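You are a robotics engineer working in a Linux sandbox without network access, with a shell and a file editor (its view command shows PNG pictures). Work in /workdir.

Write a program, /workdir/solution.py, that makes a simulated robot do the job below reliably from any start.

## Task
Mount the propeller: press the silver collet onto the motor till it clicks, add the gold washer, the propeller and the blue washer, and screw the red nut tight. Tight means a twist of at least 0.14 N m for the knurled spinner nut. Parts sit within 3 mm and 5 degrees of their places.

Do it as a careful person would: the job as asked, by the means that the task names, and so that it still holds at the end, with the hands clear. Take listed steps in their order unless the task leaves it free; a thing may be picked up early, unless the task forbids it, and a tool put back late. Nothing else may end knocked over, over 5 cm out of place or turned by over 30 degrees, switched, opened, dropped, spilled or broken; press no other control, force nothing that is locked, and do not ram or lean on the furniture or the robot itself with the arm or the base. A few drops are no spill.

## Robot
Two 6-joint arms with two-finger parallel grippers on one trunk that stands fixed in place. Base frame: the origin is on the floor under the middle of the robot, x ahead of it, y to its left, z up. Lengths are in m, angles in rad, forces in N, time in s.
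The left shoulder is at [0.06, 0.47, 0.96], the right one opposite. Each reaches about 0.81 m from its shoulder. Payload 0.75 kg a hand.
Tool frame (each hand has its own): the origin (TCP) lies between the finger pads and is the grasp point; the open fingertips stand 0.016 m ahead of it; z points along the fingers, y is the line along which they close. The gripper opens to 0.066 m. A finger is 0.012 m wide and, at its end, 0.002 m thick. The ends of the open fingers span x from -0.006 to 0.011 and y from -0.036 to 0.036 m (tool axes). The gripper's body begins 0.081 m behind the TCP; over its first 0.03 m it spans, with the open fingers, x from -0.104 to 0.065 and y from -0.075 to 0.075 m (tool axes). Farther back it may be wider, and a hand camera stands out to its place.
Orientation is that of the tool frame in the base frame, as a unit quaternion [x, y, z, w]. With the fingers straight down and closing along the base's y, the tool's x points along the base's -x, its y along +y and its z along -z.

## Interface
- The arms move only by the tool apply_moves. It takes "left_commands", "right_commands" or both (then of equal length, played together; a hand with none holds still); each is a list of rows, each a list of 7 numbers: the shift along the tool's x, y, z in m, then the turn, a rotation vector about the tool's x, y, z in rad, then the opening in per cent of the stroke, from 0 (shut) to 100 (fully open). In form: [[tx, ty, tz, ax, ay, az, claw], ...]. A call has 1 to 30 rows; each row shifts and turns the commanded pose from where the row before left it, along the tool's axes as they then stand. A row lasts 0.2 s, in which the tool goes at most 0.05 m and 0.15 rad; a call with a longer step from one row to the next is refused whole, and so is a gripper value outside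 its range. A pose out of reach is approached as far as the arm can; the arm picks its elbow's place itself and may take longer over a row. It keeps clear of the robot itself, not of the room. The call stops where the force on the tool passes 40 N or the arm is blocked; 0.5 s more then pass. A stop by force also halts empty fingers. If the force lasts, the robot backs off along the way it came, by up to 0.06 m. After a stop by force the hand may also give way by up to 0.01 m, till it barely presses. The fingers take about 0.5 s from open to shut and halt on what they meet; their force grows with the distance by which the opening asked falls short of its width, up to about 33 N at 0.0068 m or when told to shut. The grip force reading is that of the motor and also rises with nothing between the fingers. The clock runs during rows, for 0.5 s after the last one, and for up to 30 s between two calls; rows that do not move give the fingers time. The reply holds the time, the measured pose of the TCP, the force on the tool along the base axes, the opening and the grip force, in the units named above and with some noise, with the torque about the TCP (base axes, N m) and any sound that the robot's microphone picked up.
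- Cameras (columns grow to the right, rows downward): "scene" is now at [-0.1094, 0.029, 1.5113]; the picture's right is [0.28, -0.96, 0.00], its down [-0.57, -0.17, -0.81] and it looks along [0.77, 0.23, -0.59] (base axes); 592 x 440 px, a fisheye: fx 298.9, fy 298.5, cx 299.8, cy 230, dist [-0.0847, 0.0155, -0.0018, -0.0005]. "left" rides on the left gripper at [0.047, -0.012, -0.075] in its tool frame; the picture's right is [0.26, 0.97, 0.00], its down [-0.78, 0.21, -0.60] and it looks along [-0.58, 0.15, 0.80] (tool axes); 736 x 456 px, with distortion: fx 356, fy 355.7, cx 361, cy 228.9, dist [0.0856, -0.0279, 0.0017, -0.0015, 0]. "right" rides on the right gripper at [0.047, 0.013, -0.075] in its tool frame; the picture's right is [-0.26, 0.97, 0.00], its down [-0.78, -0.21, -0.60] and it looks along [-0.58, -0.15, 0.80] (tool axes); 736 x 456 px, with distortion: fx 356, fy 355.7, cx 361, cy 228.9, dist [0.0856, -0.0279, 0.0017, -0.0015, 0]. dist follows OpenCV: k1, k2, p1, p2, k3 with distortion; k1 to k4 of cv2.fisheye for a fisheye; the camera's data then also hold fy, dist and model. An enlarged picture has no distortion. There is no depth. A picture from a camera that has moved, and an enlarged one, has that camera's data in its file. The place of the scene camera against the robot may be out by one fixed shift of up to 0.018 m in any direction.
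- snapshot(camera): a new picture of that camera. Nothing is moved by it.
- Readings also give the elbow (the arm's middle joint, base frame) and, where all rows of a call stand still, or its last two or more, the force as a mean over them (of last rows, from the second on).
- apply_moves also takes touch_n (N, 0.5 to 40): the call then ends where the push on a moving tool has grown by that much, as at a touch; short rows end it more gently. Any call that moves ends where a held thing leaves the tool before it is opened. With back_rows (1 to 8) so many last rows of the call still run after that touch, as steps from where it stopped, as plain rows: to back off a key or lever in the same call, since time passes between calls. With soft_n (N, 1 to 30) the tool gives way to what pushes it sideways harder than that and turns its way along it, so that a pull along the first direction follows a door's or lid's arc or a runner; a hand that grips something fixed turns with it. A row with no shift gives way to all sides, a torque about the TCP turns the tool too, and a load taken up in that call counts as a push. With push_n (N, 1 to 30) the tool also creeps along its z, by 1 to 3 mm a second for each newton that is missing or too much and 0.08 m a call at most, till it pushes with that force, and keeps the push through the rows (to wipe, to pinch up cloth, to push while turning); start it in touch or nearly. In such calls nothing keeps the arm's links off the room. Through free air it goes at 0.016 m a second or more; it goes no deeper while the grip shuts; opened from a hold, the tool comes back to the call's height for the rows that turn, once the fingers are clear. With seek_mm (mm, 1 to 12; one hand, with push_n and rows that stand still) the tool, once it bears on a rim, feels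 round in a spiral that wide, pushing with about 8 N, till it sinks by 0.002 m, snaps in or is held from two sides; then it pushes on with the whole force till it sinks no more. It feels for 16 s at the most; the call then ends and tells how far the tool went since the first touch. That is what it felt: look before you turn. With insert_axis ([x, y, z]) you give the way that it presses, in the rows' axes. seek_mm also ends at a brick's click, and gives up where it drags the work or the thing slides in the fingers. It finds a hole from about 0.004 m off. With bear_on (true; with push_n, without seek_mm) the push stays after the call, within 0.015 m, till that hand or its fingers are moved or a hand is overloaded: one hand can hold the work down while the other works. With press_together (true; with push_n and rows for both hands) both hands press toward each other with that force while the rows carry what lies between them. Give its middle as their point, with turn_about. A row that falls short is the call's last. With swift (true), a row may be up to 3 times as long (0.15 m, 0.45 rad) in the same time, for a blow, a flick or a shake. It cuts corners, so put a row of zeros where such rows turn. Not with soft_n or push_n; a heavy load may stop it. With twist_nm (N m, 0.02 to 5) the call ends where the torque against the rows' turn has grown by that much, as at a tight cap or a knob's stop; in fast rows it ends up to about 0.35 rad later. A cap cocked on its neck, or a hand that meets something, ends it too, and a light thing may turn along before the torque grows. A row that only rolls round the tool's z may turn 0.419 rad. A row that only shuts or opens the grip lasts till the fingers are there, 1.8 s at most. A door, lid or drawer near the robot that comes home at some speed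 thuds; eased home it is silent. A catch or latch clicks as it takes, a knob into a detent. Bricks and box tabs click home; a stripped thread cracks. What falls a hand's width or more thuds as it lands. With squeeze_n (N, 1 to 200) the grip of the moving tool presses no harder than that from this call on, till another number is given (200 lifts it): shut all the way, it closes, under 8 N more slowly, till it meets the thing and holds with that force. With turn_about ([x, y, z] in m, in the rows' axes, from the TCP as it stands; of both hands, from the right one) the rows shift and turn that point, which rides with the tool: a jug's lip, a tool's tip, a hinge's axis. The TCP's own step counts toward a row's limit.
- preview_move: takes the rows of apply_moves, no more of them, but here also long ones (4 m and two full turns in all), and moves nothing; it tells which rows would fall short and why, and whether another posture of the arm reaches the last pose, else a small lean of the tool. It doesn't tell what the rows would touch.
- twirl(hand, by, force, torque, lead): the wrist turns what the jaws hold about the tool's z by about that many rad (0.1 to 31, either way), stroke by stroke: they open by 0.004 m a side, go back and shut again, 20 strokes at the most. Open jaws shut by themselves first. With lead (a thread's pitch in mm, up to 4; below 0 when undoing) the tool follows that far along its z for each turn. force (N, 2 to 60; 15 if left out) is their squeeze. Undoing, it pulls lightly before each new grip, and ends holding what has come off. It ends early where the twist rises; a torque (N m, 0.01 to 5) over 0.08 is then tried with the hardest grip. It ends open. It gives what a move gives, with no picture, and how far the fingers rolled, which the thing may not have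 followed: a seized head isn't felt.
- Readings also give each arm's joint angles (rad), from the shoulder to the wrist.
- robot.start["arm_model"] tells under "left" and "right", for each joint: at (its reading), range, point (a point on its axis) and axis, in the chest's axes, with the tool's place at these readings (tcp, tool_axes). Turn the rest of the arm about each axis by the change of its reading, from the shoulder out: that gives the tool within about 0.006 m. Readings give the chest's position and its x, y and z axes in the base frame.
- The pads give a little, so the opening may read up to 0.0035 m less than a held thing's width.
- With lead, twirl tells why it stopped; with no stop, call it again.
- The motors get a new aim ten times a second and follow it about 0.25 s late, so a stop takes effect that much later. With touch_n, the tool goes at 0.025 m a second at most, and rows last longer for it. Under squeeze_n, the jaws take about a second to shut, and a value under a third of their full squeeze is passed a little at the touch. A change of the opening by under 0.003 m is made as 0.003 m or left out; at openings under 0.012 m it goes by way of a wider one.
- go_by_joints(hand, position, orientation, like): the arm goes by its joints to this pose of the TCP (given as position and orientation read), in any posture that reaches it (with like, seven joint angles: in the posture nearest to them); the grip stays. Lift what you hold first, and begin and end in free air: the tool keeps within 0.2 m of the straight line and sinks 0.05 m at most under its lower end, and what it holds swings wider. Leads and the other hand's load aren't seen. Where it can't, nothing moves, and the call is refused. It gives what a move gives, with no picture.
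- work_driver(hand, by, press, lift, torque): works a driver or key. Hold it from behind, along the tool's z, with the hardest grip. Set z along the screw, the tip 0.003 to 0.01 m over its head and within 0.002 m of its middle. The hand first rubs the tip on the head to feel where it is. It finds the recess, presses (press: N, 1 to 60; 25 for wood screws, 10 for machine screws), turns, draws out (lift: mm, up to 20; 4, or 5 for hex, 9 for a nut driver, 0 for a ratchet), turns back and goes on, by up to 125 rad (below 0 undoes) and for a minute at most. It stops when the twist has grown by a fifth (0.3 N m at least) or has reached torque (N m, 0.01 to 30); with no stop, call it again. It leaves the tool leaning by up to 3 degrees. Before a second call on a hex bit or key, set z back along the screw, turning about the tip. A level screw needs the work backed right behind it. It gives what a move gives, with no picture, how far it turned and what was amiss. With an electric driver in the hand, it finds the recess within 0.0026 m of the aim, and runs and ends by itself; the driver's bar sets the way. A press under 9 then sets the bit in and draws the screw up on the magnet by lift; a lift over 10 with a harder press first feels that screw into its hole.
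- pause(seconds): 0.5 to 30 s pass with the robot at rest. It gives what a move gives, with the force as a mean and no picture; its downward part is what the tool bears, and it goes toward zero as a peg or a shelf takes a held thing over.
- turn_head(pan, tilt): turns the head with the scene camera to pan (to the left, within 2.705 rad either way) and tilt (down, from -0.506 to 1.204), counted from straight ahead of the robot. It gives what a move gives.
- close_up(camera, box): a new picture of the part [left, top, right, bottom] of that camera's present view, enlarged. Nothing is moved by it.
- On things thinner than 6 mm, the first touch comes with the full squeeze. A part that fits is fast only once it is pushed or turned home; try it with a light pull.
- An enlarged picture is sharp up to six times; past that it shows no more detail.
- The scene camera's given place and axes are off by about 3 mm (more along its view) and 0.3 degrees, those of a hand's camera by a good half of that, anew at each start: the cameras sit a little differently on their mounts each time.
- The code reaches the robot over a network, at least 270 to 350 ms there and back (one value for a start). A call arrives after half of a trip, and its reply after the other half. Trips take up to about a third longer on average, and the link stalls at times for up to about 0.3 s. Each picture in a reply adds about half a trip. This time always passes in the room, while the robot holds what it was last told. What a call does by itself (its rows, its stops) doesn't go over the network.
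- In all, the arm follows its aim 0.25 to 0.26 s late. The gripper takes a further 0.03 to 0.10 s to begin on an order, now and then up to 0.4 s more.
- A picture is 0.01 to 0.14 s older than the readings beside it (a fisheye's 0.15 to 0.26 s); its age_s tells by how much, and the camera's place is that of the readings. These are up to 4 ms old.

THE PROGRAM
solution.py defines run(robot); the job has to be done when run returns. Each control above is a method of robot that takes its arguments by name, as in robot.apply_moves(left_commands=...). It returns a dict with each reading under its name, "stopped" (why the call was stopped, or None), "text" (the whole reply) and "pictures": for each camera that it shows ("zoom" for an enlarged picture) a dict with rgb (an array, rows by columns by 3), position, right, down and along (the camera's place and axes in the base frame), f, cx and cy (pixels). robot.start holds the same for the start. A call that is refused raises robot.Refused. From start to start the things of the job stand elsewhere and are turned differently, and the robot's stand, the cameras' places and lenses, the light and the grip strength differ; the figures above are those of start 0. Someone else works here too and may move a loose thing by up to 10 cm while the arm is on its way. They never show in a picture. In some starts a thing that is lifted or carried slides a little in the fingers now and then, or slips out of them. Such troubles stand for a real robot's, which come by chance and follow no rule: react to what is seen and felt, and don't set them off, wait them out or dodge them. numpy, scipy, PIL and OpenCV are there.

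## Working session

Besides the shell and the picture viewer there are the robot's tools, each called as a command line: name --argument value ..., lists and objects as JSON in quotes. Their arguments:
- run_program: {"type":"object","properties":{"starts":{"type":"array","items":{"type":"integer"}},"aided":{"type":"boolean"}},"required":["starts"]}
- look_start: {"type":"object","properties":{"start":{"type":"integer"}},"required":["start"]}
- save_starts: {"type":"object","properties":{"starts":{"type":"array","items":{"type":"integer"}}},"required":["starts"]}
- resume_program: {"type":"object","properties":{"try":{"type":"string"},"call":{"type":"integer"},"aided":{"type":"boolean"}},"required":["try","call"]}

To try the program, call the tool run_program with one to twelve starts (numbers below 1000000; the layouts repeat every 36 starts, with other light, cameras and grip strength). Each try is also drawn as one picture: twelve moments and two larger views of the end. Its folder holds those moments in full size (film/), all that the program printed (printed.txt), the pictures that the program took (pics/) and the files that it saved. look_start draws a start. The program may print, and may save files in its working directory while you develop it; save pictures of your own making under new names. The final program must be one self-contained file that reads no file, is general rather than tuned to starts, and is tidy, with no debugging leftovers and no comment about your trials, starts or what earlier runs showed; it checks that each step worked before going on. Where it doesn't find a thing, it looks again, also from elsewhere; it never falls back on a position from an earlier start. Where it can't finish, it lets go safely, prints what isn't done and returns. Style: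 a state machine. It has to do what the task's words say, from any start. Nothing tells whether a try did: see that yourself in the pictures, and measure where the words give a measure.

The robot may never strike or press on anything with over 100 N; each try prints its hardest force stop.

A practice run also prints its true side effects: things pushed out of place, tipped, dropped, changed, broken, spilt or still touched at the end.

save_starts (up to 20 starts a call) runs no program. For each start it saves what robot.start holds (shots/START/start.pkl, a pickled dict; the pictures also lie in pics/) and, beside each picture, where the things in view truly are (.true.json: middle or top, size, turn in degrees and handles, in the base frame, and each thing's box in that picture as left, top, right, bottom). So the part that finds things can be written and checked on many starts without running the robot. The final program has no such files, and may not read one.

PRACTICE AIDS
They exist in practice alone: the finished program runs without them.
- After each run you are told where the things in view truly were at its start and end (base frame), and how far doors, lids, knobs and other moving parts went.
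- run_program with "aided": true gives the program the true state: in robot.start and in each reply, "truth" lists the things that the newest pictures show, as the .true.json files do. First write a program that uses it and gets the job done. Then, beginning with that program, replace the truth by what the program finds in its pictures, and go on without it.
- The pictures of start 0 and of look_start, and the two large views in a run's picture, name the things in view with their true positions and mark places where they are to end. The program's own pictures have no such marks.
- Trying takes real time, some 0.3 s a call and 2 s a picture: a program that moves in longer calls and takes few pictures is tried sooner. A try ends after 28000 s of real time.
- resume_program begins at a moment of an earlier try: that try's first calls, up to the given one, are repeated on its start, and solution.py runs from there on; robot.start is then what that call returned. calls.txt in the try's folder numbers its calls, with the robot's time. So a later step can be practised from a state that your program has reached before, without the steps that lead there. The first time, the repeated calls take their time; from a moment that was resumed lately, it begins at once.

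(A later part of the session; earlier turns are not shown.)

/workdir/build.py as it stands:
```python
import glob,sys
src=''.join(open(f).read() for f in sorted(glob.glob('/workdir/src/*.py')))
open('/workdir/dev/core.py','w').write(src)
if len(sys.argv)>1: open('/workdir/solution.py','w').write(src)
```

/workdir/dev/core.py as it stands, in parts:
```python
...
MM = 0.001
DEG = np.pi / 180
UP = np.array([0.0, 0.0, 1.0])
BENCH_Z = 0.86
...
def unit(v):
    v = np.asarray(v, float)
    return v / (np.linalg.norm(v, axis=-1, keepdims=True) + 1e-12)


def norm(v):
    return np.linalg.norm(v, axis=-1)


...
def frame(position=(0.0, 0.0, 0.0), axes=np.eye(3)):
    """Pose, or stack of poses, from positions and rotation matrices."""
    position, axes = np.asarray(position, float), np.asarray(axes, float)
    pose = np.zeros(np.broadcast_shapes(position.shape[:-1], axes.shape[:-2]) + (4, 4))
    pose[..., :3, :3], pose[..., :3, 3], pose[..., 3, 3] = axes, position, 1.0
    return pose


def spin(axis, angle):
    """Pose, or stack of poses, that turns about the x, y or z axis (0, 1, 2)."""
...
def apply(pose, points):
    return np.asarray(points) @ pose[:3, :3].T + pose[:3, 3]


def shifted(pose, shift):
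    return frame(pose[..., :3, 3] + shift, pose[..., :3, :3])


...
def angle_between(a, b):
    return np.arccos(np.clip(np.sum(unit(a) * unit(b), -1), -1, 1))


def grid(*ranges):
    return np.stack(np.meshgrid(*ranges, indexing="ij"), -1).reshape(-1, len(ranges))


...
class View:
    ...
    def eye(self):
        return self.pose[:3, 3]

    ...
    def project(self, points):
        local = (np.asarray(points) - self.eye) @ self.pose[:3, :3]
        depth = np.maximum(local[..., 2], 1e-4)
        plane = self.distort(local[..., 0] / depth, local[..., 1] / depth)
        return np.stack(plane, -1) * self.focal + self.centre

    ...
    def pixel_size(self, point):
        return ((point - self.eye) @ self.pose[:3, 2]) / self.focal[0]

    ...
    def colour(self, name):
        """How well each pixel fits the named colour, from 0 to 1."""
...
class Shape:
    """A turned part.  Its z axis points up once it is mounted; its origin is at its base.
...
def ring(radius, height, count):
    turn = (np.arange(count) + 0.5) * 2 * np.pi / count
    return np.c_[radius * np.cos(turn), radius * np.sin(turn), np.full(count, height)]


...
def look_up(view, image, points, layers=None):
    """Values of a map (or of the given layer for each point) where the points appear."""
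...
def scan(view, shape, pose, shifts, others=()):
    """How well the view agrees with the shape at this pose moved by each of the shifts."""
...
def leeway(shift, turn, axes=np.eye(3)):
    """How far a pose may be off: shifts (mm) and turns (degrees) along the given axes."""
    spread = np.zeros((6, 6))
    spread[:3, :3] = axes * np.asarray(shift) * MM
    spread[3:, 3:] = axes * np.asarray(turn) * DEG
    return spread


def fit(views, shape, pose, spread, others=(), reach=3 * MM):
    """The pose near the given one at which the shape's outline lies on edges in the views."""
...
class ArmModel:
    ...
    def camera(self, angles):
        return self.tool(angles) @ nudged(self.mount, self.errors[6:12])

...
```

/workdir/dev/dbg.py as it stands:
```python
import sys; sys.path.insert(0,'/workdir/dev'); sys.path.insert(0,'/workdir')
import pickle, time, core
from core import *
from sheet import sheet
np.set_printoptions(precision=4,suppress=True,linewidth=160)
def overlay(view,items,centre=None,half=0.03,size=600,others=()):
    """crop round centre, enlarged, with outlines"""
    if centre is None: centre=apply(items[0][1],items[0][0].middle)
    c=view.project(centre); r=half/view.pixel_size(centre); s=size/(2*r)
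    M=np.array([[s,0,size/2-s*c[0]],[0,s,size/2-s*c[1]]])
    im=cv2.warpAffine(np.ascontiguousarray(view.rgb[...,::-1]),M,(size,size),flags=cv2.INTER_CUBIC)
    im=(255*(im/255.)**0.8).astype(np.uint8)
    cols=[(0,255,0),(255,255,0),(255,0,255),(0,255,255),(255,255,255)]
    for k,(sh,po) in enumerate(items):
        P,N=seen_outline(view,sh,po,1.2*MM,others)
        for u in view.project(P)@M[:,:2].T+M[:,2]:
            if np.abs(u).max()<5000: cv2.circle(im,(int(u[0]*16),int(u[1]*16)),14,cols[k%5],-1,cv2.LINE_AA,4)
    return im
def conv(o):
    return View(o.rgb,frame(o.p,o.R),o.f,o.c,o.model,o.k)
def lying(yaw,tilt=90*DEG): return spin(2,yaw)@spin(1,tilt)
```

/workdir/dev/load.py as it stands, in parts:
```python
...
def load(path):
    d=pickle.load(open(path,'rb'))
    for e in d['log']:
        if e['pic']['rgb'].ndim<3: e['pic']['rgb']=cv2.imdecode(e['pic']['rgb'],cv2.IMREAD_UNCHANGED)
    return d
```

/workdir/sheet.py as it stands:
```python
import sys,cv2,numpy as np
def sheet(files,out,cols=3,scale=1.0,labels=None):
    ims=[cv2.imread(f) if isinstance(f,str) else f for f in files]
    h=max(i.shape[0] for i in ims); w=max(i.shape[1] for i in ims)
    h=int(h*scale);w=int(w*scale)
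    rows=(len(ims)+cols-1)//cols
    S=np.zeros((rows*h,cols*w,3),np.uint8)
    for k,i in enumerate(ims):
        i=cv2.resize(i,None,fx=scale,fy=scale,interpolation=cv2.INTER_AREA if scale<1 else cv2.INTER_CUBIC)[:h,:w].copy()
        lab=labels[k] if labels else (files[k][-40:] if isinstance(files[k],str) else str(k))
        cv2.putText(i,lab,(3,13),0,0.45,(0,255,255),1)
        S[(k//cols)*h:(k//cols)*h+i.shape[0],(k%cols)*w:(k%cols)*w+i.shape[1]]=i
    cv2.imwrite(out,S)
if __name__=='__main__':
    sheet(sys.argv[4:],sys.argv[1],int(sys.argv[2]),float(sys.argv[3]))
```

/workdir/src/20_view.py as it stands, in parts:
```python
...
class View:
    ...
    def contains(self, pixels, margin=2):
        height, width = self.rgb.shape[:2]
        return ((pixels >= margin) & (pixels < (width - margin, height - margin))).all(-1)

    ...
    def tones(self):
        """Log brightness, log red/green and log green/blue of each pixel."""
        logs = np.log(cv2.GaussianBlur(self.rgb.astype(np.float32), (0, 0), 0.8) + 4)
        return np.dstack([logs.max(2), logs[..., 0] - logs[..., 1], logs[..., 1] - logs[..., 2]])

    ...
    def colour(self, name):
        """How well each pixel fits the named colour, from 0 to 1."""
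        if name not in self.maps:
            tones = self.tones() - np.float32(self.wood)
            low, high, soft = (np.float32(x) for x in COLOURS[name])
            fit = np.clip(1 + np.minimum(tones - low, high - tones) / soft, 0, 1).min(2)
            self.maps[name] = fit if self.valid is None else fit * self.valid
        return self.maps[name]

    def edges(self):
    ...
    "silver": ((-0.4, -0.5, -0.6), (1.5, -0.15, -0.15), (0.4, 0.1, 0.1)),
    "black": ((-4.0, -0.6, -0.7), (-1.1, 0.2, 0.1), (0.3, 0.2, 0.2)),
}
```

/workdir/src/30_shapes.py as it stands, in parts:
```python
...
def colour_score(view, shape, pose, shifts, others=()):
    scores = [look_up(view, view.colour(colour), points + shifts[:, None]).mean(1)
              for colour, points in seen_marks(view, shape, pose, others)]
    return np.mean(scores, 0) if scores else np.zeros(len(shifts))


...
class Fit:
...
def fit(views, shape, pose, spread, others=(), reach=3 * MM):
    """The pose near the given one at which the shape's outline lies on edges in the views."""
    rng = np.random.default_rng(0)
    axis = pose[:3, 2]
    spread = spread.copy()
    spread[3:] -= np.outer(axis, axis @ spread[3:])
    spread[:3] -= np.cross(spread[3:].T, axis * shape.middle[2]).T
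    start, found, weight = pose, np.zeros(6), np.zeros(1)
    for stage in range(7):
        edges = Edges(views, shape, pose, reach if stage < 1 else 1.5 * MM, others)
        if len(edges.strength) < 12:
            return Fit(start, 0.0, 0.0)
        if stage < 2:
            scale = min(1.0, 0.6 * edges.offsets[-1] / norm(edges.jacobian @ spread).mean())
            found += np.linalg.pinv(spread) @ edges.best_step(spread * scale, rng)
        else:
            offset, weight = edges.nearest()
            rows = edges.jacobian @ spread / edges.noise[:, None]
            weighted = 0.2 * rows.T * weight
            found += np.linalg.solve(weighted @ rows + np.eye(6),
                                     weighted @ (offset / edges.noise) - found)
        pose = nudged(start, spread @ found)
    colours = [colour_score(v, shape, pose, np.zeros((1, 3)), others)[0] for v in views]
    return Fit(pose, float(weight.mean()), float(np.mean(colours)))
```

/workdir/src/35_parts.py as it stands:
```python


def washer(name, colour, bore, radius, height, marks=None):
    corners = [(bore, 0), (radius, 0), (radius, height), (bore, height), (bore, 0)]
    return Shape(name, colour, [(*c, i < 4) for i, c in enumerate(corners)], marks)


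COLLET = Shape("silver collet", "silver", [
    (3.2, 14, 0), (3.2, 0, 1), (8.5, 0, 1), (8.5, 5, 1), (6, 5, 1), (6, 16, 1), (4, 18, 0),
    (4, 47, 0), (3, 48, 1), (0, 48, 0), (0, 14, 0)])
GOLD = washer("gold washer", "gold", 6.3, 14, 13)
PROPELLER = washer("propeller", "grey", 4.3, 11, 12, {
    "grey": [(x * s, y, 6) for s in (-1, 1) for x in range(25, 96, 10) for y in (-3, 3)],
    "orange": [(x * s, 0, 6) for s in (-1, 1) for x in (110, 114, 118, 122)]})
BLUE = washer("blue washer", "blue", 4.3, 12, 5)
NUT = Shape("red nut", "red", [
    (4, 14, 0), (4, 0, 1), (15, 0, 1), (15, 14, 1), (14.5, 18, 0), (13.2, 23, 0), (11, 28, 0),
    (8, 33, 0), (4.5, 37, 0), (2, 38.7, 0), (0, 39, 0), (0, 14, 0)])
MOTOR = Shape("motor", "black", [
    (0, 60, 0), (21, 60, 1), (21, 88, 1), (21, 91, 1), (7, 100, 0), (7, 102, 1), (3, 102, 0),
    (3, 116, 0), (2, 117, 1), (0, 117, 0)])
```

View /workdir/v/a.png

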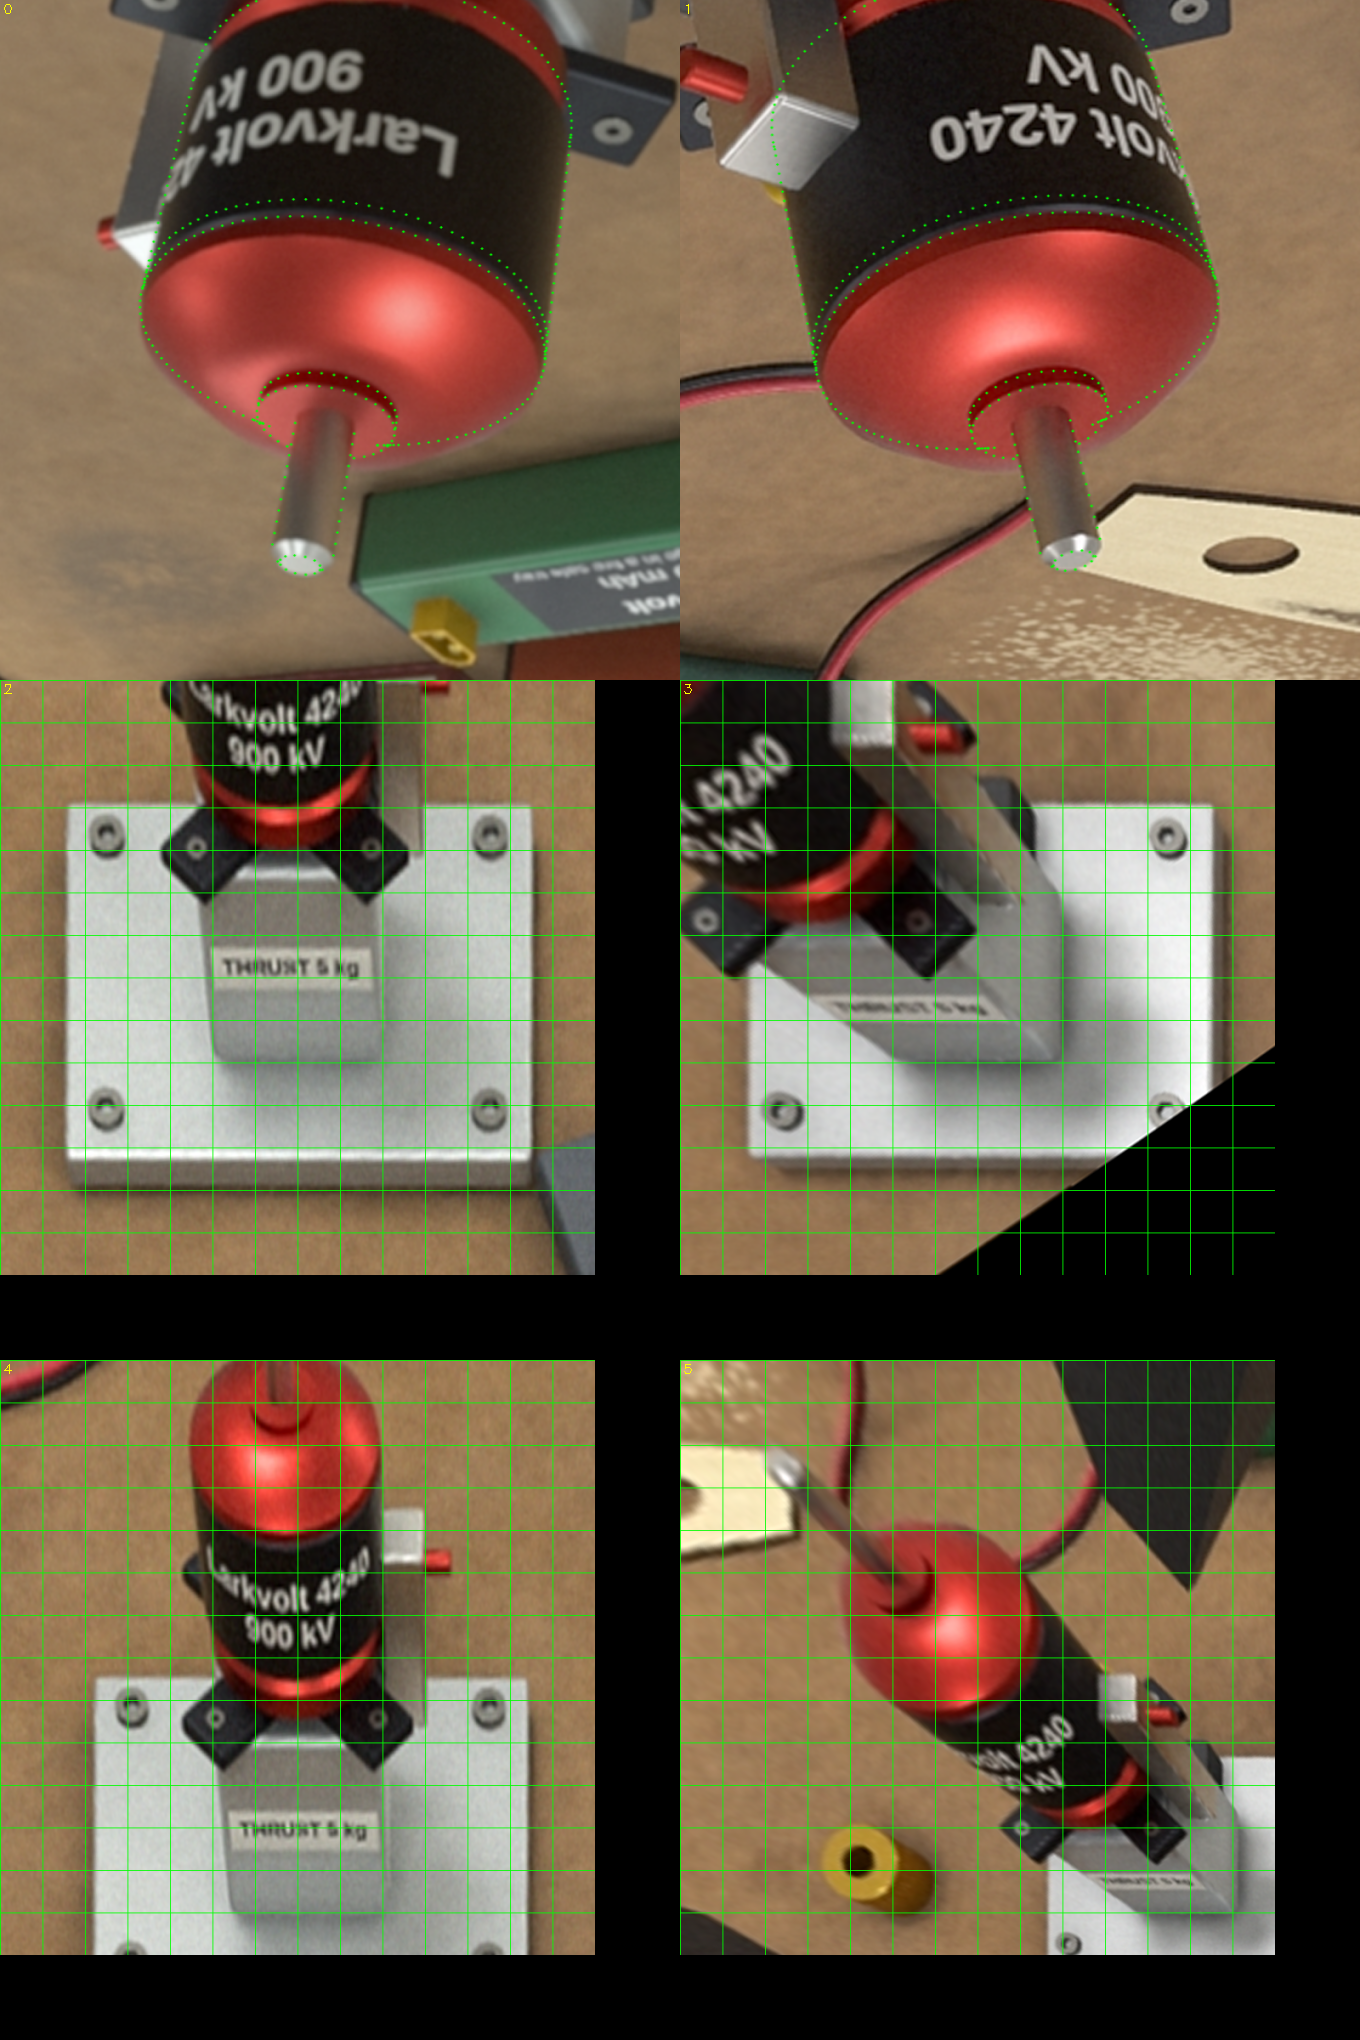

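```bash
cd /workdir; python3 - <<'E'
s=open('src/35_parts.py').read()
i=s.index('MOTOR = ')
s=s[:i]+'''MOTOR = Shape("motor", "black", [
    (0, 62, 0), (21, 62, 1), (21, 91.3, 0), (20.5, 92, 1), (20.5, 94.3, 1), (9, 100.5, 0),
    (7, 100.5, 1), (7, 102, 1), (3, 102, 0), (3, 117, 1), (2, 118, 1), (0, 118, 0)], {
    "red": [(x, y, 99) for x in (-10, 10) for y in (-10, 10)] + [(-22, y, 58) for y in (-6, 0, 6)],
    "silver": [(x, y, 8) for x in (-35, -15, 5) for y in (-48, -36, 36, 48)]})
'''
open('src/35_parts.py','w').write(s)
E
cat > src/38_search.py <<'E'


# ---------------------------------------------------------------- searching for parts

def attitudes(shape):
    """The ways in which a part may rest on a flat top, as poses with its middle over the origin."""
    turns = spin(2, np.arange(0, 360, 12) * DEG)
    if shape is PROPELLER:
        return list(spin(2, np.arange(0, 180, 3) * DEG))
    if shape in (COLLET, NUT):
        tilt, height = (96 * DEG, 6 * MM) if shape is COLLET else (90 * DEG, shape.radius)
        return [np.eye(4), *(frame(height * UP) @ turns @ spin(1, tilt) @ frame(-shape.middle))]
    if shape is BLUE:
        return [np.eye(4), frame(PEG_SEAT * UP)]
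    if shape is GOLD:
        return [np.eye(4), *(frame(11 * MM * UP) @ turns[::4] @ spin(1, 22 * DEG) @ frame(-shape.middle))]
    return [np.eye(4)]


def search(view, shape, spots, count=4):
    """The likeliest resting poses of the shape over the given spots (x, y), the best first."""
    resting = attitudes(shape)
    spots = np.c_[spots, np.full(len(spots), BENCH_Z)]
    blur = 0.4 * shape.radius / view.pixel_size(spots.mean(0))
    tinted = cv2.GaussianBlur(view.colour(shape.colour), (0, 0), blur)
    spots = spots[look_up(view, tinted, spots + apply(resting[-1], shape.middle)) > 0.12]
    if shape is PROPELLER:
        spots = spots[between_tips(view, spots)]
    side = 0.2 * (view.eye[2] - BENCH_Z)
    cells, found = np.floor(spots[:, :2] / side) @ (1000, 1), []
    for cell in np.unique(cells):
        group = spots[cells == cell]
        centre = group.mean(0)
        scores = np.array([scan(view, shape, shifted(pose, centre), group - centre) for pose in resting])
        for _ in range(2):
            k, i = np.unravel_index(scores.argmax(), scores.shape)
            found.append((scores[k, i], shifted(resting[k], group[i])))
            scores[:, norm(group - group[i]) < 15 * MM] = 0
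    best = []
    for score, pose in sorted(found, key=lambda entry: -entry[0]):
        if score > 0 and all(norm(apply(pose, shape.middle) - apply(p, shape.middle)) > 8 * MM for p in best):
            best.append(pose)
    return best[:count]


def between_tips(view, spots):
    """Which spots have something orange at the distance of a blade's tip."""
    orange = cv2.GaussianBlur(view.colour("orange"), (0, 0), 2)
    tips = look_up(view, orange, spots[:, None] + ring(116 * MM, 6 * MM, 90))
    return tips.max(1, initial=0) > 0.6
E
sed -i 's/^BLUE = /PEG_SEAT = 19 * MM\nBLUE = /' src/35_parts.py
python3 build.py
cat > dev/t16.py <<'E'
from dbg import *
names={'collet':COLLET,'drive washer':GOLD,'propeller':PROPELLER,'prop washer':BLUE,'knurled spinner nut':NUT}
ims=[]
for s in map(int,sys.argv[1:]):
    B,views,truth=pickle.load(open(f'/workdir/dev/prep{s}.pkl','rb'))
    t=time.time()
    c=search(B.top,MOTOR,grid(np.arange(.25,.7,.002),np.arange(-.4,.5,.002)))
    F=[fit(B.tiles,MOTOR,p,leeway((2,2,.01),(.01,.01,.01))) for p in c]
    m=max(F,key=lambda f:f.score).pose
    f=fit(B.tiles+views,MOTOR,m,leeway((1,1,1),(.01,.01,.01)))
    print(s,'motor',m[:3,3],((f.pose-m)[:3,3]*1e3).round(1),[(round(f.support,2),round(f.colour,2)) for f in F],round(time.time()-t,1))
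    spots=grid(np.arange(-.2,.15,.002),np.arange(-.42,.42,.002))+m[:2,3]
    for n,sh in names.items():
        t=time.time(); c=search(B.top,sh,spots); t1=time.time()
        F=[fit(B.tiles,sh,p,leeway((2,2,.01),(4,4,5))) for p in c]
        b=max(F,key=lambda f:f.score); tr=truth.get(n)
        mid=apply(b.pose,sh.middle)
        if tr:
            d=unit(mid-B.camera[:3,3]); mid=mid+d*(tr['centre'][2]-mid[2])/d[2]
        print('   ',n[:8].ljust(8),((mid-tr['centre'])*1e3)[:2].round(1) if tr else None,tr and (tr['centre'],tr['tilt']),round(angle_between(b.pose[:3,2],UP)/DEG),[(round(f.support,2),round(f.colour,2)) for f in F],round(t1-t,1),round(time.time()-t1,1))
        tile=min(B.tiles,key=lambda v:norm(v.project(mid)-296))
        ims.append(overlay(tile,[(sh,b.pose)],size=240))
sheet(ims,'/workdir/v/a.png',8,1)
E
cd dev; python3 t16.py 0 1 2 3 4 5 6 7 8 9 10 11 | sed 's/np.float64//g'
```

```text
0 motor [0.4977 0.0604 0.86  ] [ 1.2  0.2 -1.2] [(0.69, 0.42), (0.46, 0.16), (0.4, 0.38), (0.5, 0.05)] 5.0
    collet   [   8.7 -139.7] ([0.455, 0.23, 0.866], 96) 97 [(0.44, 0.5), (0.64, 0.16), (0.43, 0.24), (0.4, 0.17)] 12.0 1.5
    drive wa [-8.2  5.1] ([0.502, 0.175, 0.867], 0) 1 [(0.74, 0.24), (0.53, 0.12), (0.53, 0.12), (0.54, 0.12)] 0.4 1.1
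    propelle [-7.8  3.7] ([0.403, 0.21, 0.866], 0) 1 [(0.68, 0.46), (0.43, 0.27), (0.42, 0.27), (0.42, 0.32)] 4.9 1.4
    prop was [-4.1  6. ] ([0.416, -0.102, 0.881], 0) 1 [(0.63, 0.23), (0.71, 0.23)] 0.2 0.5
    knurled  [-3.6  6.1] ([0.458, -0.183, 0.875], 90) 89 [(0.75, 0.44), (0.48, 0.25), (0.52, 0.23), (0.54, 0.36)] 3.2 1.3
1 motor [0.5032 0.1056 0.86  ] [ 0.  -0.1 -0. ] [(0.72, 0.4), (0.48, 0.34), (0.47, 0.16), (0.51, 0.04)] 4.4
    collet   [-22.3 201.4] ([0.491, -0.128, 0.866], 96) 95 [(0.39, 0.47), (0.4, 0.42), (0.29, 0.24), (0.54, 0.13)] 12.7 1.7
    drive wa [-1.9  0.9] ([0.416, 0.204, 0.869], 11) 10 [(0.78, 0.18), (0.47, 0.21), (0.46, 0.12), (0.47, 0.16)] 0.4 1.1
    propelle [-1.9  0.6] ([0.433, 0.305, 0.867], 5) 4 [(0.7, 0.33), (0.43, 0.26), (0.32, 0.25), (0.34, 0.2)] 3.8 1.5
    prop was [-1.7 -0.4] ([0.418, -0.03, 0.881], 0) 2 [(0.73, 0.23), (0.75, 0.23)] 0.2 0.4
    knurled  [-1.9  0.3] ([0.372, -0.036, 0.875], 90) 89 [(0.79, 0.18), (0.53, 0.24), (0.53, 0.16), (0.62, 0.13)] 3.4 1.3
2 motor [0.4093 0.0062 0.86  ] [ 0.9  0.  -1. ] [(0.75, 0.39), (0.44, 0.27), (0.44, 0.12), (0.42, 0.1)] 4.3
    collet   [99.8 12.5] ([0.275, 0.024, 0.866], 96) 94 [(0.43, 0.24), (0.35, 0.46), (0.49, 0.49), (0.3, 0.24)] 11.1 1.7
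    drive wa [4.5 0.7] ([0.445, 0.16, 0.867], 0) 1 [(0.77, 0.22), (0.49, 0.21), (0.47, 0.11), (0.53, 0.25)] 0.4 1.0
    propelle [ 4.3 -0.6] ([0.277, 0.221, 0.866], 0) 2 [(0.72, 0.48), (0.33, 0.23), (0.38, 0.14), (0.22, 0.13)] 3.4 1.4
    prop was [7.  1.6] ([0.316, -0.198, 0.881], 0) 2 [(0.71, 0.24), (0.76, 0.24)] 0.2 0.4
    knurled  [6.2 1.9] ([0.261, -0.224, 0.875], 90) 90 [(0.75, 0.12), (0.49, 0.25), (0.51, 0.19), (0.48, 0.24)] 3.4 1.3
3 motor [0.4467 0.1534 0.86  ] [ 1.   0.4 -1. ] [(0.69, 0.14), (0.45, 0.11), (0.48, 0.03), (0.53, 0.02)] 4.7
    collet   [ -71.4 -304.5] ([0.392, 0.375, 0.866], 96) 97 [(0.56, 0.17), (0.59, 0.13), (0.39, 0.48), (0.44, 0.19)] 11.9 2.0
    drive wa [-7.2 -1.8] ([0.358, 0.158, 0.867], 0) 2 [(0.72, 0.21), (0.59, 0.12), (0.57, 0.12), (0.41, 0.17)] 0.4 1.1
    propelle [-5.7 -3.5] ([0.319, 0.333, 0.866], 0) 3 [(0.71, 0.47), (0.48, 0.14), (0.37, 0.07), (0.25, 0.16)] 3.8 1.3
    prop was [-6.8  0.2] ([0.344, 0.016, 0.881], 0) 1 [(0.73, 0.23), (0.68, 0.23)] 0.2 0.5
    knurled  [-7.4 -0.2] ([0.415, 0.097, 0.885], 90) 89 [(0.71, 0.23), (0.51, 0.12), (0.55, 0.2), (0.54, 0.24)] 3.3 1.5
4 motor [0.4047 0.1012 0.86  ] [ 0.9  0.2 -1. ] [(0.73, 0.36), (0.42, 0.26), (0.45, 0.07), (0.41, 0.1)] 5.0
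    collet   [-12.8 141.3] ([0.384, -0.07, 0.866], 96) 91 [(0.37, 0.23), (0.42, 0.5), (0.38, 0.25), (0.58, 0.18)] 14.5 1.8
    drive wa [ 1.6 -3.2] ([0.279, 0.209, 0.867], 0) 1 [(0.8, 0.24), (0.37, 0.08), (0.45, 0.09), (0.37, 0.05)] 0.3 0.9
    propelle [ 2.  -4.3] ([0.327, 0.288, 0.866], 0) 1 [(0.73, 0.44), (0.53, 0.02), (0.38, 0.15), (0.35, 0.14)] 5.4 1.5
    prop was [-0.5 -2.6] ([0.435, -0.053, 0.881], 0) 1 [(0.65, 0.23), (0.72, 0.23)] 0.2 0.4
    knurled  [ 0.9 -3.6] ([0.399, 0.153, 0.883], 90) 89 [(0.74, 0.24), (0.54, 0.25), (0.44, 0.24), (0.5, 0.2)] 3.3 1.6
5 motor [0.4031 0.0552 0.86  ] [ 1.   0.1 -1.1] [(0.73, 0.27), (0.47, 0.19), (0.48, 0.14), (0.48, 0.08)] 5.2
    collet   [ 39.1 233.1] ([0.33, -0.208, 0.866], 96) 92 [(0.47, 0.5), (0.44, 0.5), (0.34, 0.24), (0.47, 0.19)] 12.0 1.6
    drive wa [-1.2 -0.4] ([0.361, 0.184, 0.872], 28) 28 [(0.76, 0.25), (0.59, 0.15), (0.47, 0.19), (0.41, 0.14)] 0.4 1.1
    propelle [-0.5 -0.6] ([0.343, 0.163, 0.866], 0) 2 [(0.68, 0.34), (0.33, 0.26), (0.41, 0.16), (0.45, 0.14)] 3.2 1.3
    prop was [-0.1  1.5] ([0.333, -0.103, 0.881], 0) 1 [(0.75, 0.23), (0.68, 0.23)] 0.2 0.5
    knurled  [ 10.2 164.2] ([0.463, -0.102, 0.875], 90) 91 [(0.79, 0.22), (0.64, 0.18), (0.57, 0.48), (0.63, 0.12)] 3.3 1.3
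6 motor [0.4986 0.1533 0.86  ] [ 1.3  0.5 -1.4] [(0.68, 0.2), (0.54, 0.2), (0.42, 0.05), (0.33, 0.27)] 4.6
    collet   [104.4 249.2] ([0.381, 0.047, 0.866], 96) 92 [(0.39, 0.24), (0.35, 0.24), (0.33, 0.25), (0.38, 0.5)] 12.0 1.4
    drive wa [-5.  -2.3] ([0.476, 0.217, 0.872], 26) 26 [(0.8, 0.23), (0.5, 0.25), (0.52, 0.12), (0.5, 0.14)] 0.4 1.0
    propelle [-4.5 -3.8] ([0.455, 0.369, 0.866], 0) 2 [(0.71, 0.43), (0.42, 0.17), (0.25, 0.15), (0.35, 0.12)] 3.4 1.4
    prop was [-5.5  0.3] ([0.507, -0.007, 0.881], 0) 1 [(0.64, 0.23), (0.75, 0.23), (0.48, 0.08), (0.23, 0.11)] 0.2 0.8
    knurled  [-4.4  1.4] ([0.483, -0.072, 0.875], 90) 89 [(0.74, 0.16), (0.46, 0.12), (0.61, 0.12), (0.45, 0.09)] 3.3 1.2
7 motor [0.4559 0.156  0.86  ] [ 0.3  0.1 -0.3] [(0.74, 0.15), (0.45, 0.11), (0.46, 0.04), (0.45, 0.01)] 4.2
    collet   [  4.8 115.3] ([0.426, 0.218, 0.869], 103) 96 [(0.43, 0.24), (0.27, 0.25), (0.34, 0.23), (0.42, 0.39)] 11.0 1.6
    drive wa [1.4 0.5] ([0.342, 0.263, 0.867], 0) 2 [(0.82, 0.2), (0.64, 0.12), (0.53, 0.12), (0.4, 0.15)] 0.4 1.0
    propelle [1.4 0.6] ([0.424, 0.309, 0.866], 2) 2 [(0.75, 0.34), (0.39, 0.16), (0.23, 0.18), (0.31, 0.13)] 3.2 1.2
    prop was [1.8 1.5] ([0.401, 0.011, 0.881], 0) 1 [(0.7, 0.23), (0.68, 0.23), (0.34, 0.05)] 0.2 0.6
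    knurled  [2.3 1.4] ([0.396, 0.175, 0.874], 93) 92 [(0.78, 0.16), (0.47, 0.12), (0.42, 0.11), (0.48, 0.16)] 3.1 1.2
8 motor [0.3586 0.004  0.86  ] [ 0.6  0.  -0.7] [(0.73, 0.39), (0.42, 0.3), (0.28, 0.36), (0.3, 0.02)] 4.4
    collet   [-73.9 171.2] ([0.398, -0.137, 0.866], 96) 94 [(0.64, 0.18), (0.43, 0.24), (0.48, 0.49), (0.3, 0.48)] 10.7 1.7
    drive wa [3.9 0.1] ([0.368, -0.26, 0.867], 0) 0 [(0.77, 0.08), (0.48, 0.08), (0.38, 0.04), (0.37, 0.06)] 0.4 0.9
    propelle [ 4.  -1.6] ([0.349, 0.184, 0.866], 0) 2 [(0.7, 0.23), (0.32, 0.19), (0.36, 0.25), (0.36, 0.11)] 3.9 1.3
    prop was [ 4.7 -0.6] ([0.293, -0.162, 0.881], 0) 2 [(0.67, 0.34), (0.7, 0.36)] 0.2 0.5
    knurled  [ 4.6 -0.7] ([0.245, -0.047, 0.875], 90) 90 [(0.76, 0.12), (0.51, 0.25), (0.42, 0.23), (0.55, 0.18)] 2.9 1.5
9 motor [0.3981 0.0047 0.86  ] [ 1.2 -0.  -1.3] [(0.71, 0.39), (0.43, 0.27), (0.42, 0.12), (0.44, 0.09)] 4.2
    collet   [-87.8 -38.1] ([0.449, 0.073, 0.87], 107) 94 [(0.44, 0.25), (0.48, 0.49), (0.5, 0.41), (0.33, 0.47)] 11.7 1.7
    drive wa [-7.8  1. ] ([0.482, -0.177, 0.867], 0) 1 [(0.75, 0.45), (0.48, 0.21), (0.49, 0.25), (0.41, 0.38)] 0.4 1.1
    propelle [-4.5 -1.6] ([0.382, 0.189, 0.866], 0) 1 [(0.63, 0.72), (0.34, 0.39), (0.41, 0.38), (0.34, 0.32)] 4.0 1.3
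    prop was [-6.2  1.6] ([0.338, -0.207, 0.881], 0) 1 [(0.74, 0.24), (0.66, 0.23)] 0.2 0.4
    knurled  [-5.2  0.9] ([0.278, -0.053, 0.875], 90) 90 [(0.74, 0.12), (0.51, 0.25), (0.46, 0.2), (0.44, 0.23)] 3.9 1.3
10 motor [0.449  0.2555 0.86  ] [ 0.9  0.5 -1. ] [(0.7, 0.12), (0.46, 0.13), (0.39, 0.07), (0.48, 0.02)] 4.4
    collet   [-4.7  0.9] ([0.446, 0.208, 0.874], 96) 95 [(0.72, 0.22), (0.4, 0.15), (0.29, 0.5), (0.42, 0.25)] 10.0 1.6
    drive wa [-4.   3.9] ([0.506, -0.02, 0.867], 0) 0 [(0.71, 0.23), (0.44, 0.22), (0.38, 0.12), (0.48, 0.12)] 0.5 1.0
    propelle [-5.5 -1.5] ([0.393, 0.361, 0.866], 0) 2 [(0.73, 0.48), (0.5, 0.12), (0.29, 0.2), (0.39, 0.33)] 2.8 1.4
    prop was [-2.7  2. ] ([0.393, 0.088, 0.881], 0) 1 [(0.68, 0.23), (0.62, 0.23)] 0.2 0.5
    knurled  [-3.3  0.4] ([0.312, 0.176, 0.875], 90) 85 [(0.72, 0.24), (0.55, 0.12), (0.48, 0.23), (0.53, 0.11)] 3.1 1.3
11 motor [ 0.4621 -0.0474  0.86  ] [ 0.4 -0.1 -0.4] [(0.79, 0.15), (0.47, 0.1), (0.44, 0.05), (0.45, 0.0)] 4.4
    collet   [ 7.1 -2.8] ([0.395, -0.158, 0.875], 94) 93 [(0.46, 0.24), (0.43, 0.24), (0.65, 0.23), (0.43, 0.46)] 10.1 1.8
    drive wa [ 6.  -3.2] ([0.537, -0.166, 0.867], 0) 1 [(0.82, 0.42), (0.54, 0.25), (0.5, 0.12), (0.49, 0.34)] 0.3 1.1
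    propelle [ 8.1 -1.5] ([0.428, 0.091, 0.866], 0) 2 [(0.79, 0.43), (0.39, 0.09), (0.36, 0.13), (0.26, 0.2)] 2.3 1.4
    prop was [ 6.4 -2.5] ([0.381, -0.231, 0.881], 0) 2 [(0.78, 0.23), (0.76, 0.23), (0.46, 0.09), (0.37, 0.06)] 0.2 0.7
    knurled  [ 7.  -1.2] ([0.358, -0.053, 0.874], 104) 97 [(0.63, 0.23), (0.55, 0.24), (0.46, 0.23), (0.58, 0.16)] 2.8 1.3
```

View /workdir/v/a.png

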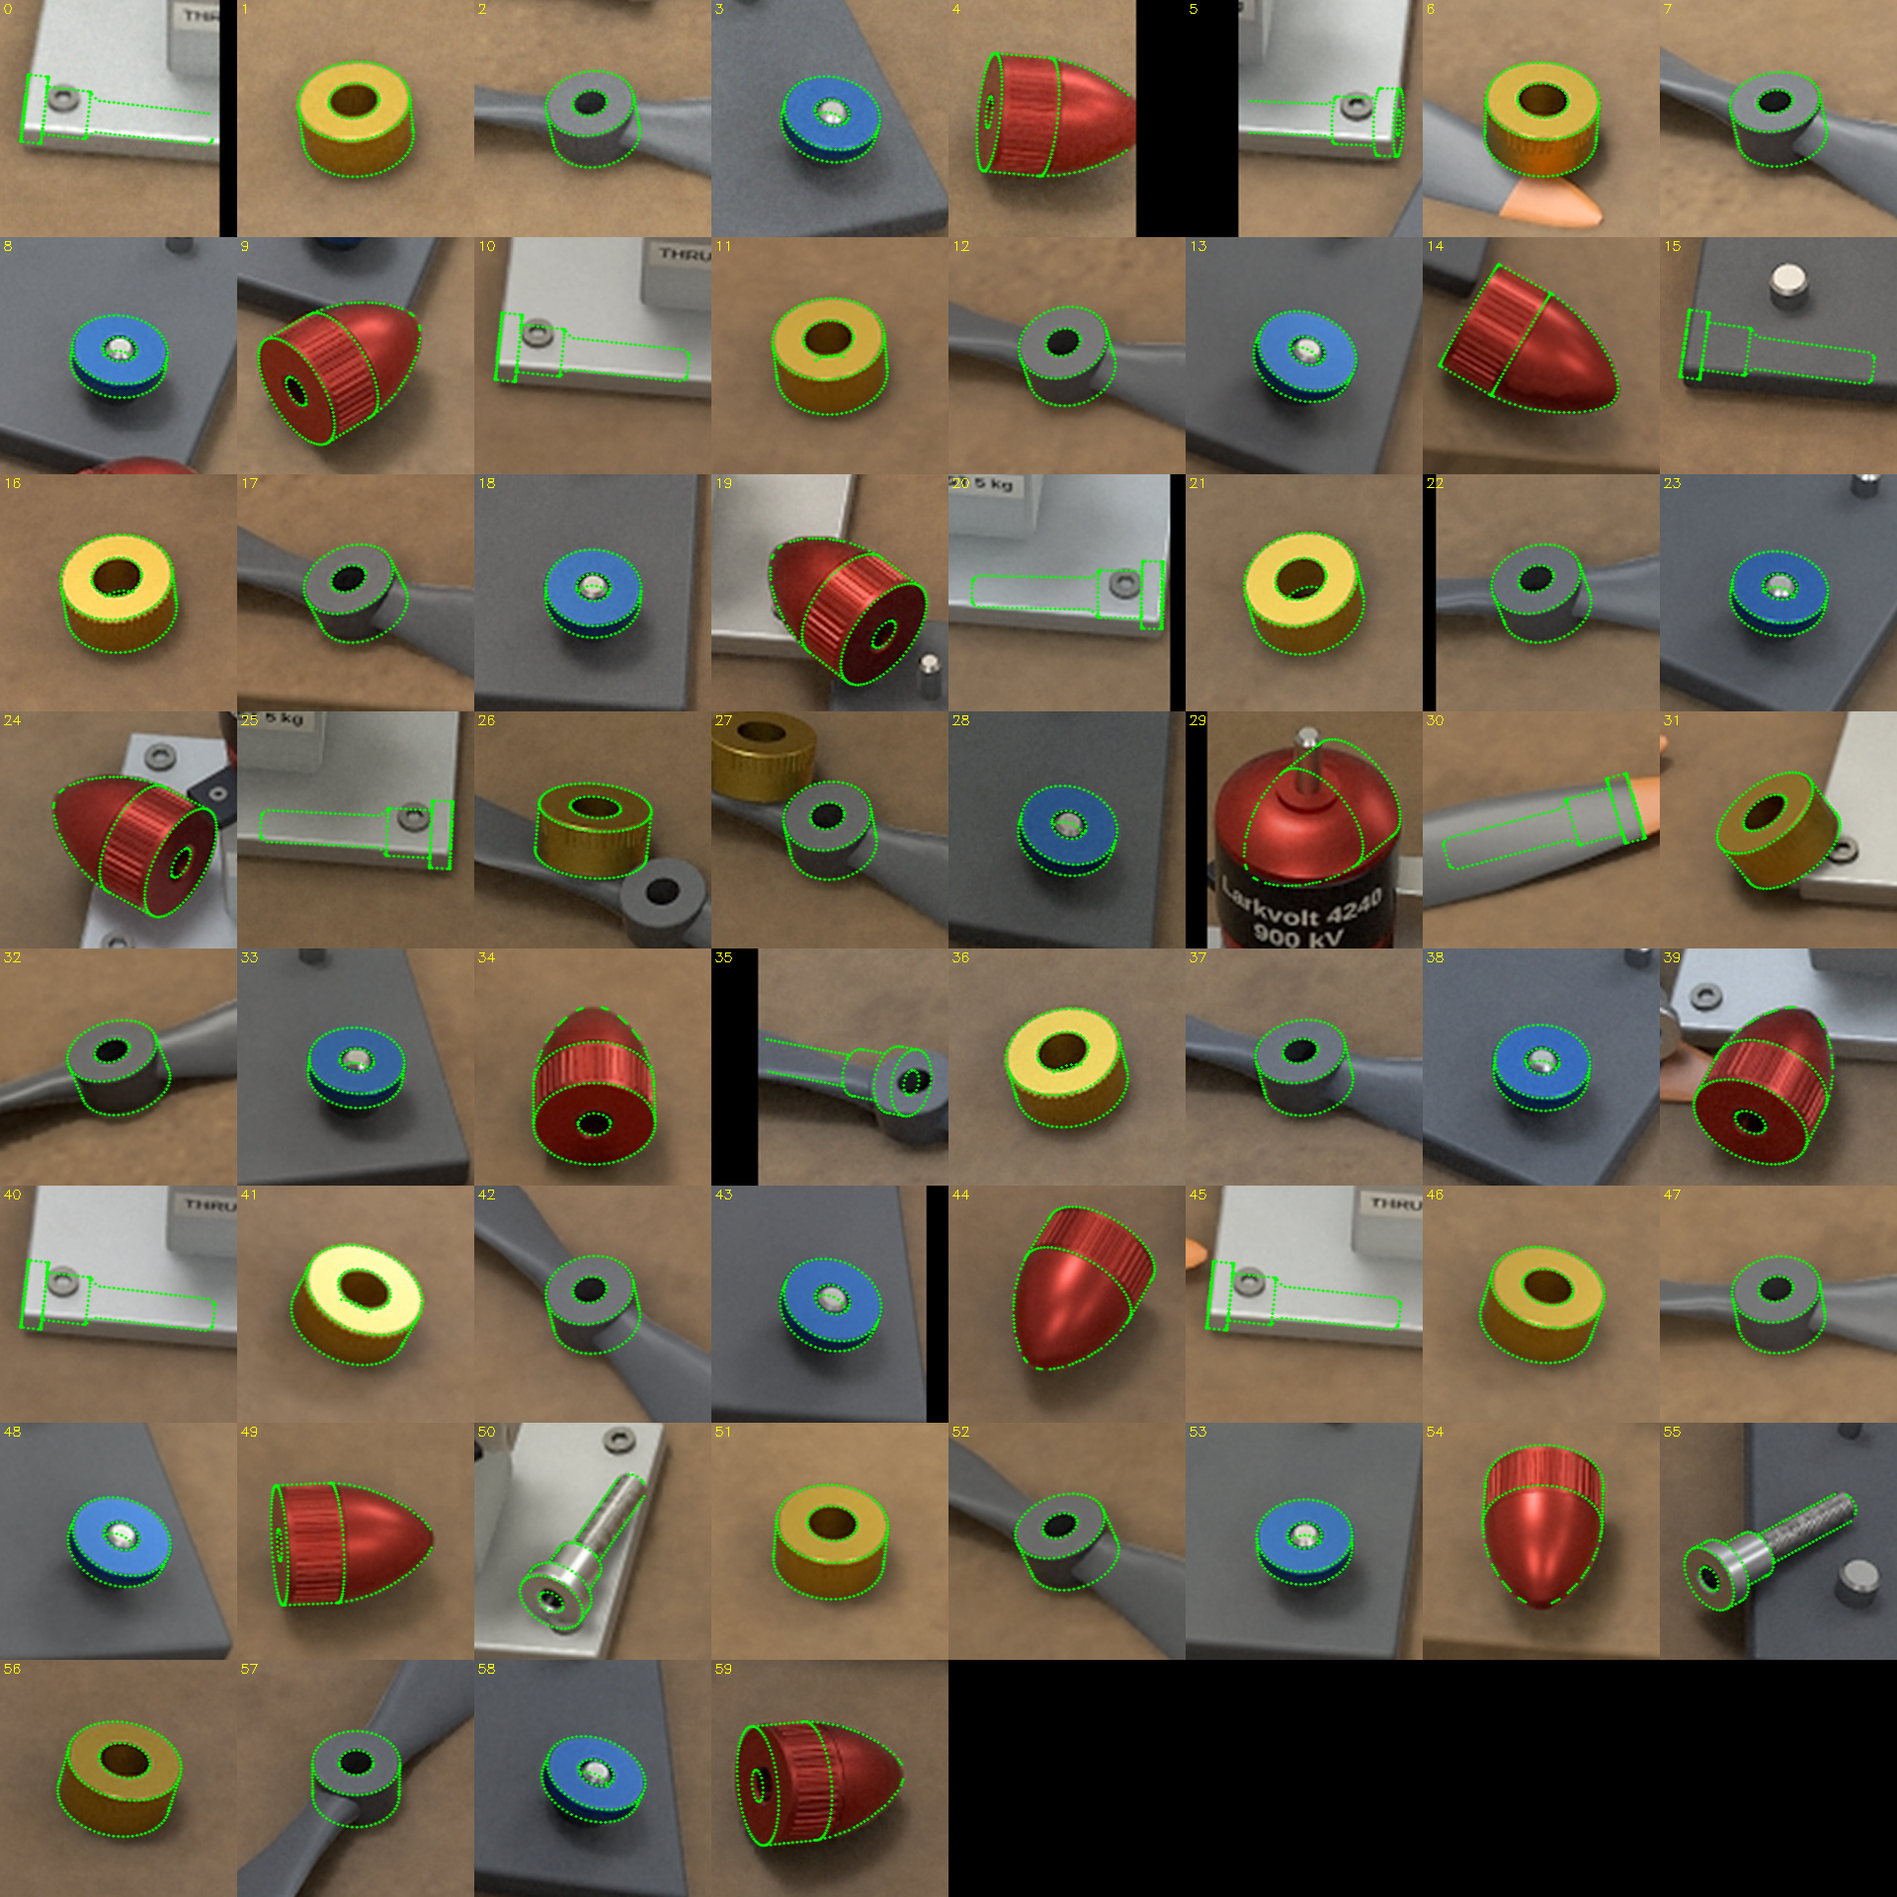

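```bash
cd /workdir; python3 - <<'E'
import re
s=open('src/20_view.py').read()
s=s.replace('''            self.maps[name] = fit if self.valid is None else fit * self.valid
        return self.maps[name]
''','''            if name == "shiny":
                fit *= self.glitter(tones[..., 0])
            self.maps[name] = fit if self.valid is None else fit * self.valid
        return self.maps[name]

    def glitter(self, light):
        """How much the brightness varies over a few millimetres, from 0 to 1."""
        size = np.clip(1.2 * MM * self.focal[0] / max(self.eye[2] - BENCH_Z, 0.1), 1, 10)
        detail = np.abs(light - cv2.GaussianBlur(light, (0, 0), 1.5 * size))
        return np.clip(cv2.GaussianBlur(detail, (0, 0), size) / 0.06 - 0.3, 0, 1)
''')
s=s.replace('''    "black":''','''    "shiny": ((-0.9, -0.5, -0.6), (1.5, -0.03, -0.03), (0.4, 0.1, 0.1)),
    "black":''')
open('src/20_view.py','w').write(s)
s=open('src/30_shapes.py').read()
s=s.replace('''    colours = [colour_score(v, shape, pose, np.zeros((1, 3)), others)[0] for v in views]
    return Fit(pose, float(weight.mean()), float(np.mean(colours)))''','''    colour = max(colour_score(view, shape, pose, np.zeros((1, 3)), others)[0] for view in views)
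    return Fit(pose, float(weight.mean()), float(colour))''')
s=s.replace('''    rng = np.random.default_rng(0)
''','''    views = [v for v in views if v.contains(v.project(apply(pose, shape.middle)), -30)]
    rng = np.random.default_rng(0)
''')
open('src/30_shapes.py','w').write(s)
s=open('src/35_parts.py').read()
s=s.replace('COLLET = Shape("silver collet", "silver"','COLLET = Shape("silver collet", "shiny"')
s=s.replace('(4, 47, 0), (3, 48, 1)','(3.85, 47, 0), (2.9, 48, 1)').replace('(4, 18, 0)','(3.85, 18, 0)')
open('src/35_parts.py','w').write(s)
E
python3 build.py; cd dev; cat > t17.py <<'E'
from dbg import *
ims=[];m2=[]
for s in map(int,sys.argv[1:]):
    B,views,truth=pickle.load(open(f'/workdir/dev/prep{s}.pkl','rb'))
    tr=truth['collet']; sh=COLLET
    spots=grid(np.arange(.24,.65,.002),np.arange(-.32,.48,.002))
    t=time.time(); c=search(B.top,sh,spots,6); t1=time.time()
    F=[fit(B.tiles,sh,p,leeway((2,2,.01),(4,4,5))) for p in c]
    b=max(F,key=lambda f:f.score); mid=apply(b.pose,sh.middle)
    print(s,((mid-tr['centre'])*1e3)[:2].round(1),tr['tilt'],round(angle_between(b.pose[:3,2],UP)/DEG),[(round(f.support,2),round(f.colour,2)) for f in F],round(t1-t,1),round(time.time()-t1,1))
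    tile=min(B.tiles,key=lambda v:norm(v.project(mid)-296))
    ims.append(overlay(tile,[(sh,b.pose)],size=300))
sheet(ims,'/workdir/v/a.png',6,1)
E
python3 t17.py 0 1 2 3 4 5 6 7 8 9 10 11 | sed 's/np.float64//g'
```

```text
0 [-10.   4.] 96 96 [(0.65, 0.93), (0.45, 0.97), (0.43, 0.89), (0.44, 0.74), (0.53, 0.48), (0.49, 0.64)] 13.2 1.3
1 [-1.6 -0.5] 96 95 [(0.43, 0.96), (0.57, 0.77), (0.45, 0.72), (0.44, 0.77), (0.36, 1.0), (0.31, 0.98)] 13.1 1.7
2 [338.3 -49.8] 96 88 [(0.59, 1.0), (0.65, 0.85), (0.49, 0.86), (0.5, 0.96), (0.58, 0.52), (0.31, 1.0)] 13.8 1.1
3 [ 240.2 -595.8] 96 96 [(0.62, 0.78), (0.58, 1.0), (0.6, 0.68), (0.62, 0.78), (0.53, 0.85), (0.53, 0.45)] 14.1 1.2
4 [223.9 140.2] 96 93 [(0.67, 1.0), (0.53, 0.93), (0.58, 0.84), (0.58, 1.0), (0.51, 0.87), (0.49, 0.88)] 13.2 1.2
5 [275.9 232.9] 96 91 [(0.65, 1.0), (0.62, 0.96), (0.48, 0.99), (0.5, 0.82), (0.62, 0.72), (0.57, 0.85)] 13.1 1.0
6 [-4.2  0.7] 96 96 [(0.43, 0.93), (0.55, 0.93), (0.43, 0.78), (0.42, 0.93), (0.53, 0.3), (0.5, 0.59)] 12.4 1.3
7 [ 214.8 -437.2] 103 97 [(0.59, 1.0), (0.45, 0.83), (0.62, 0.88), (0.42, 0.95), (0.61, 0.82), (0.57, 0.43)] 13.0 1.2
8 [241.2 108. ] 96 91 [(0.71, 1.0), (0.66, 1.0), (0.5, 0.95), (0.62, 0.99), (0.52, 0.9), (0.49, 0.99)] 12.4 0.9
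9 [ 151.9 -101.8] 107 88 [(0.61, 1.0), (0.5, 0.87), (0.5, 0.5), (0.53, 0.93), (0.51, 0.34), (0.48, 0.7)] 10.8 1.1
10 [ 187.6 -317. ] 96 98 [(0.54, 0.95), (0.57, 0.83), (0.47, 0.98), (0.48, 0.99), (0.51, 0.83), (0.5, 0.96)] 11.9 0.8
11 [14.6 -5.4] 94 93 [(0.68, 0.89), (0.41, 0.92), (0.4, 0.95), (0.45, 0.89), (0.5, 0.44), (0.49, 0.71)] 13.0 1.6
```

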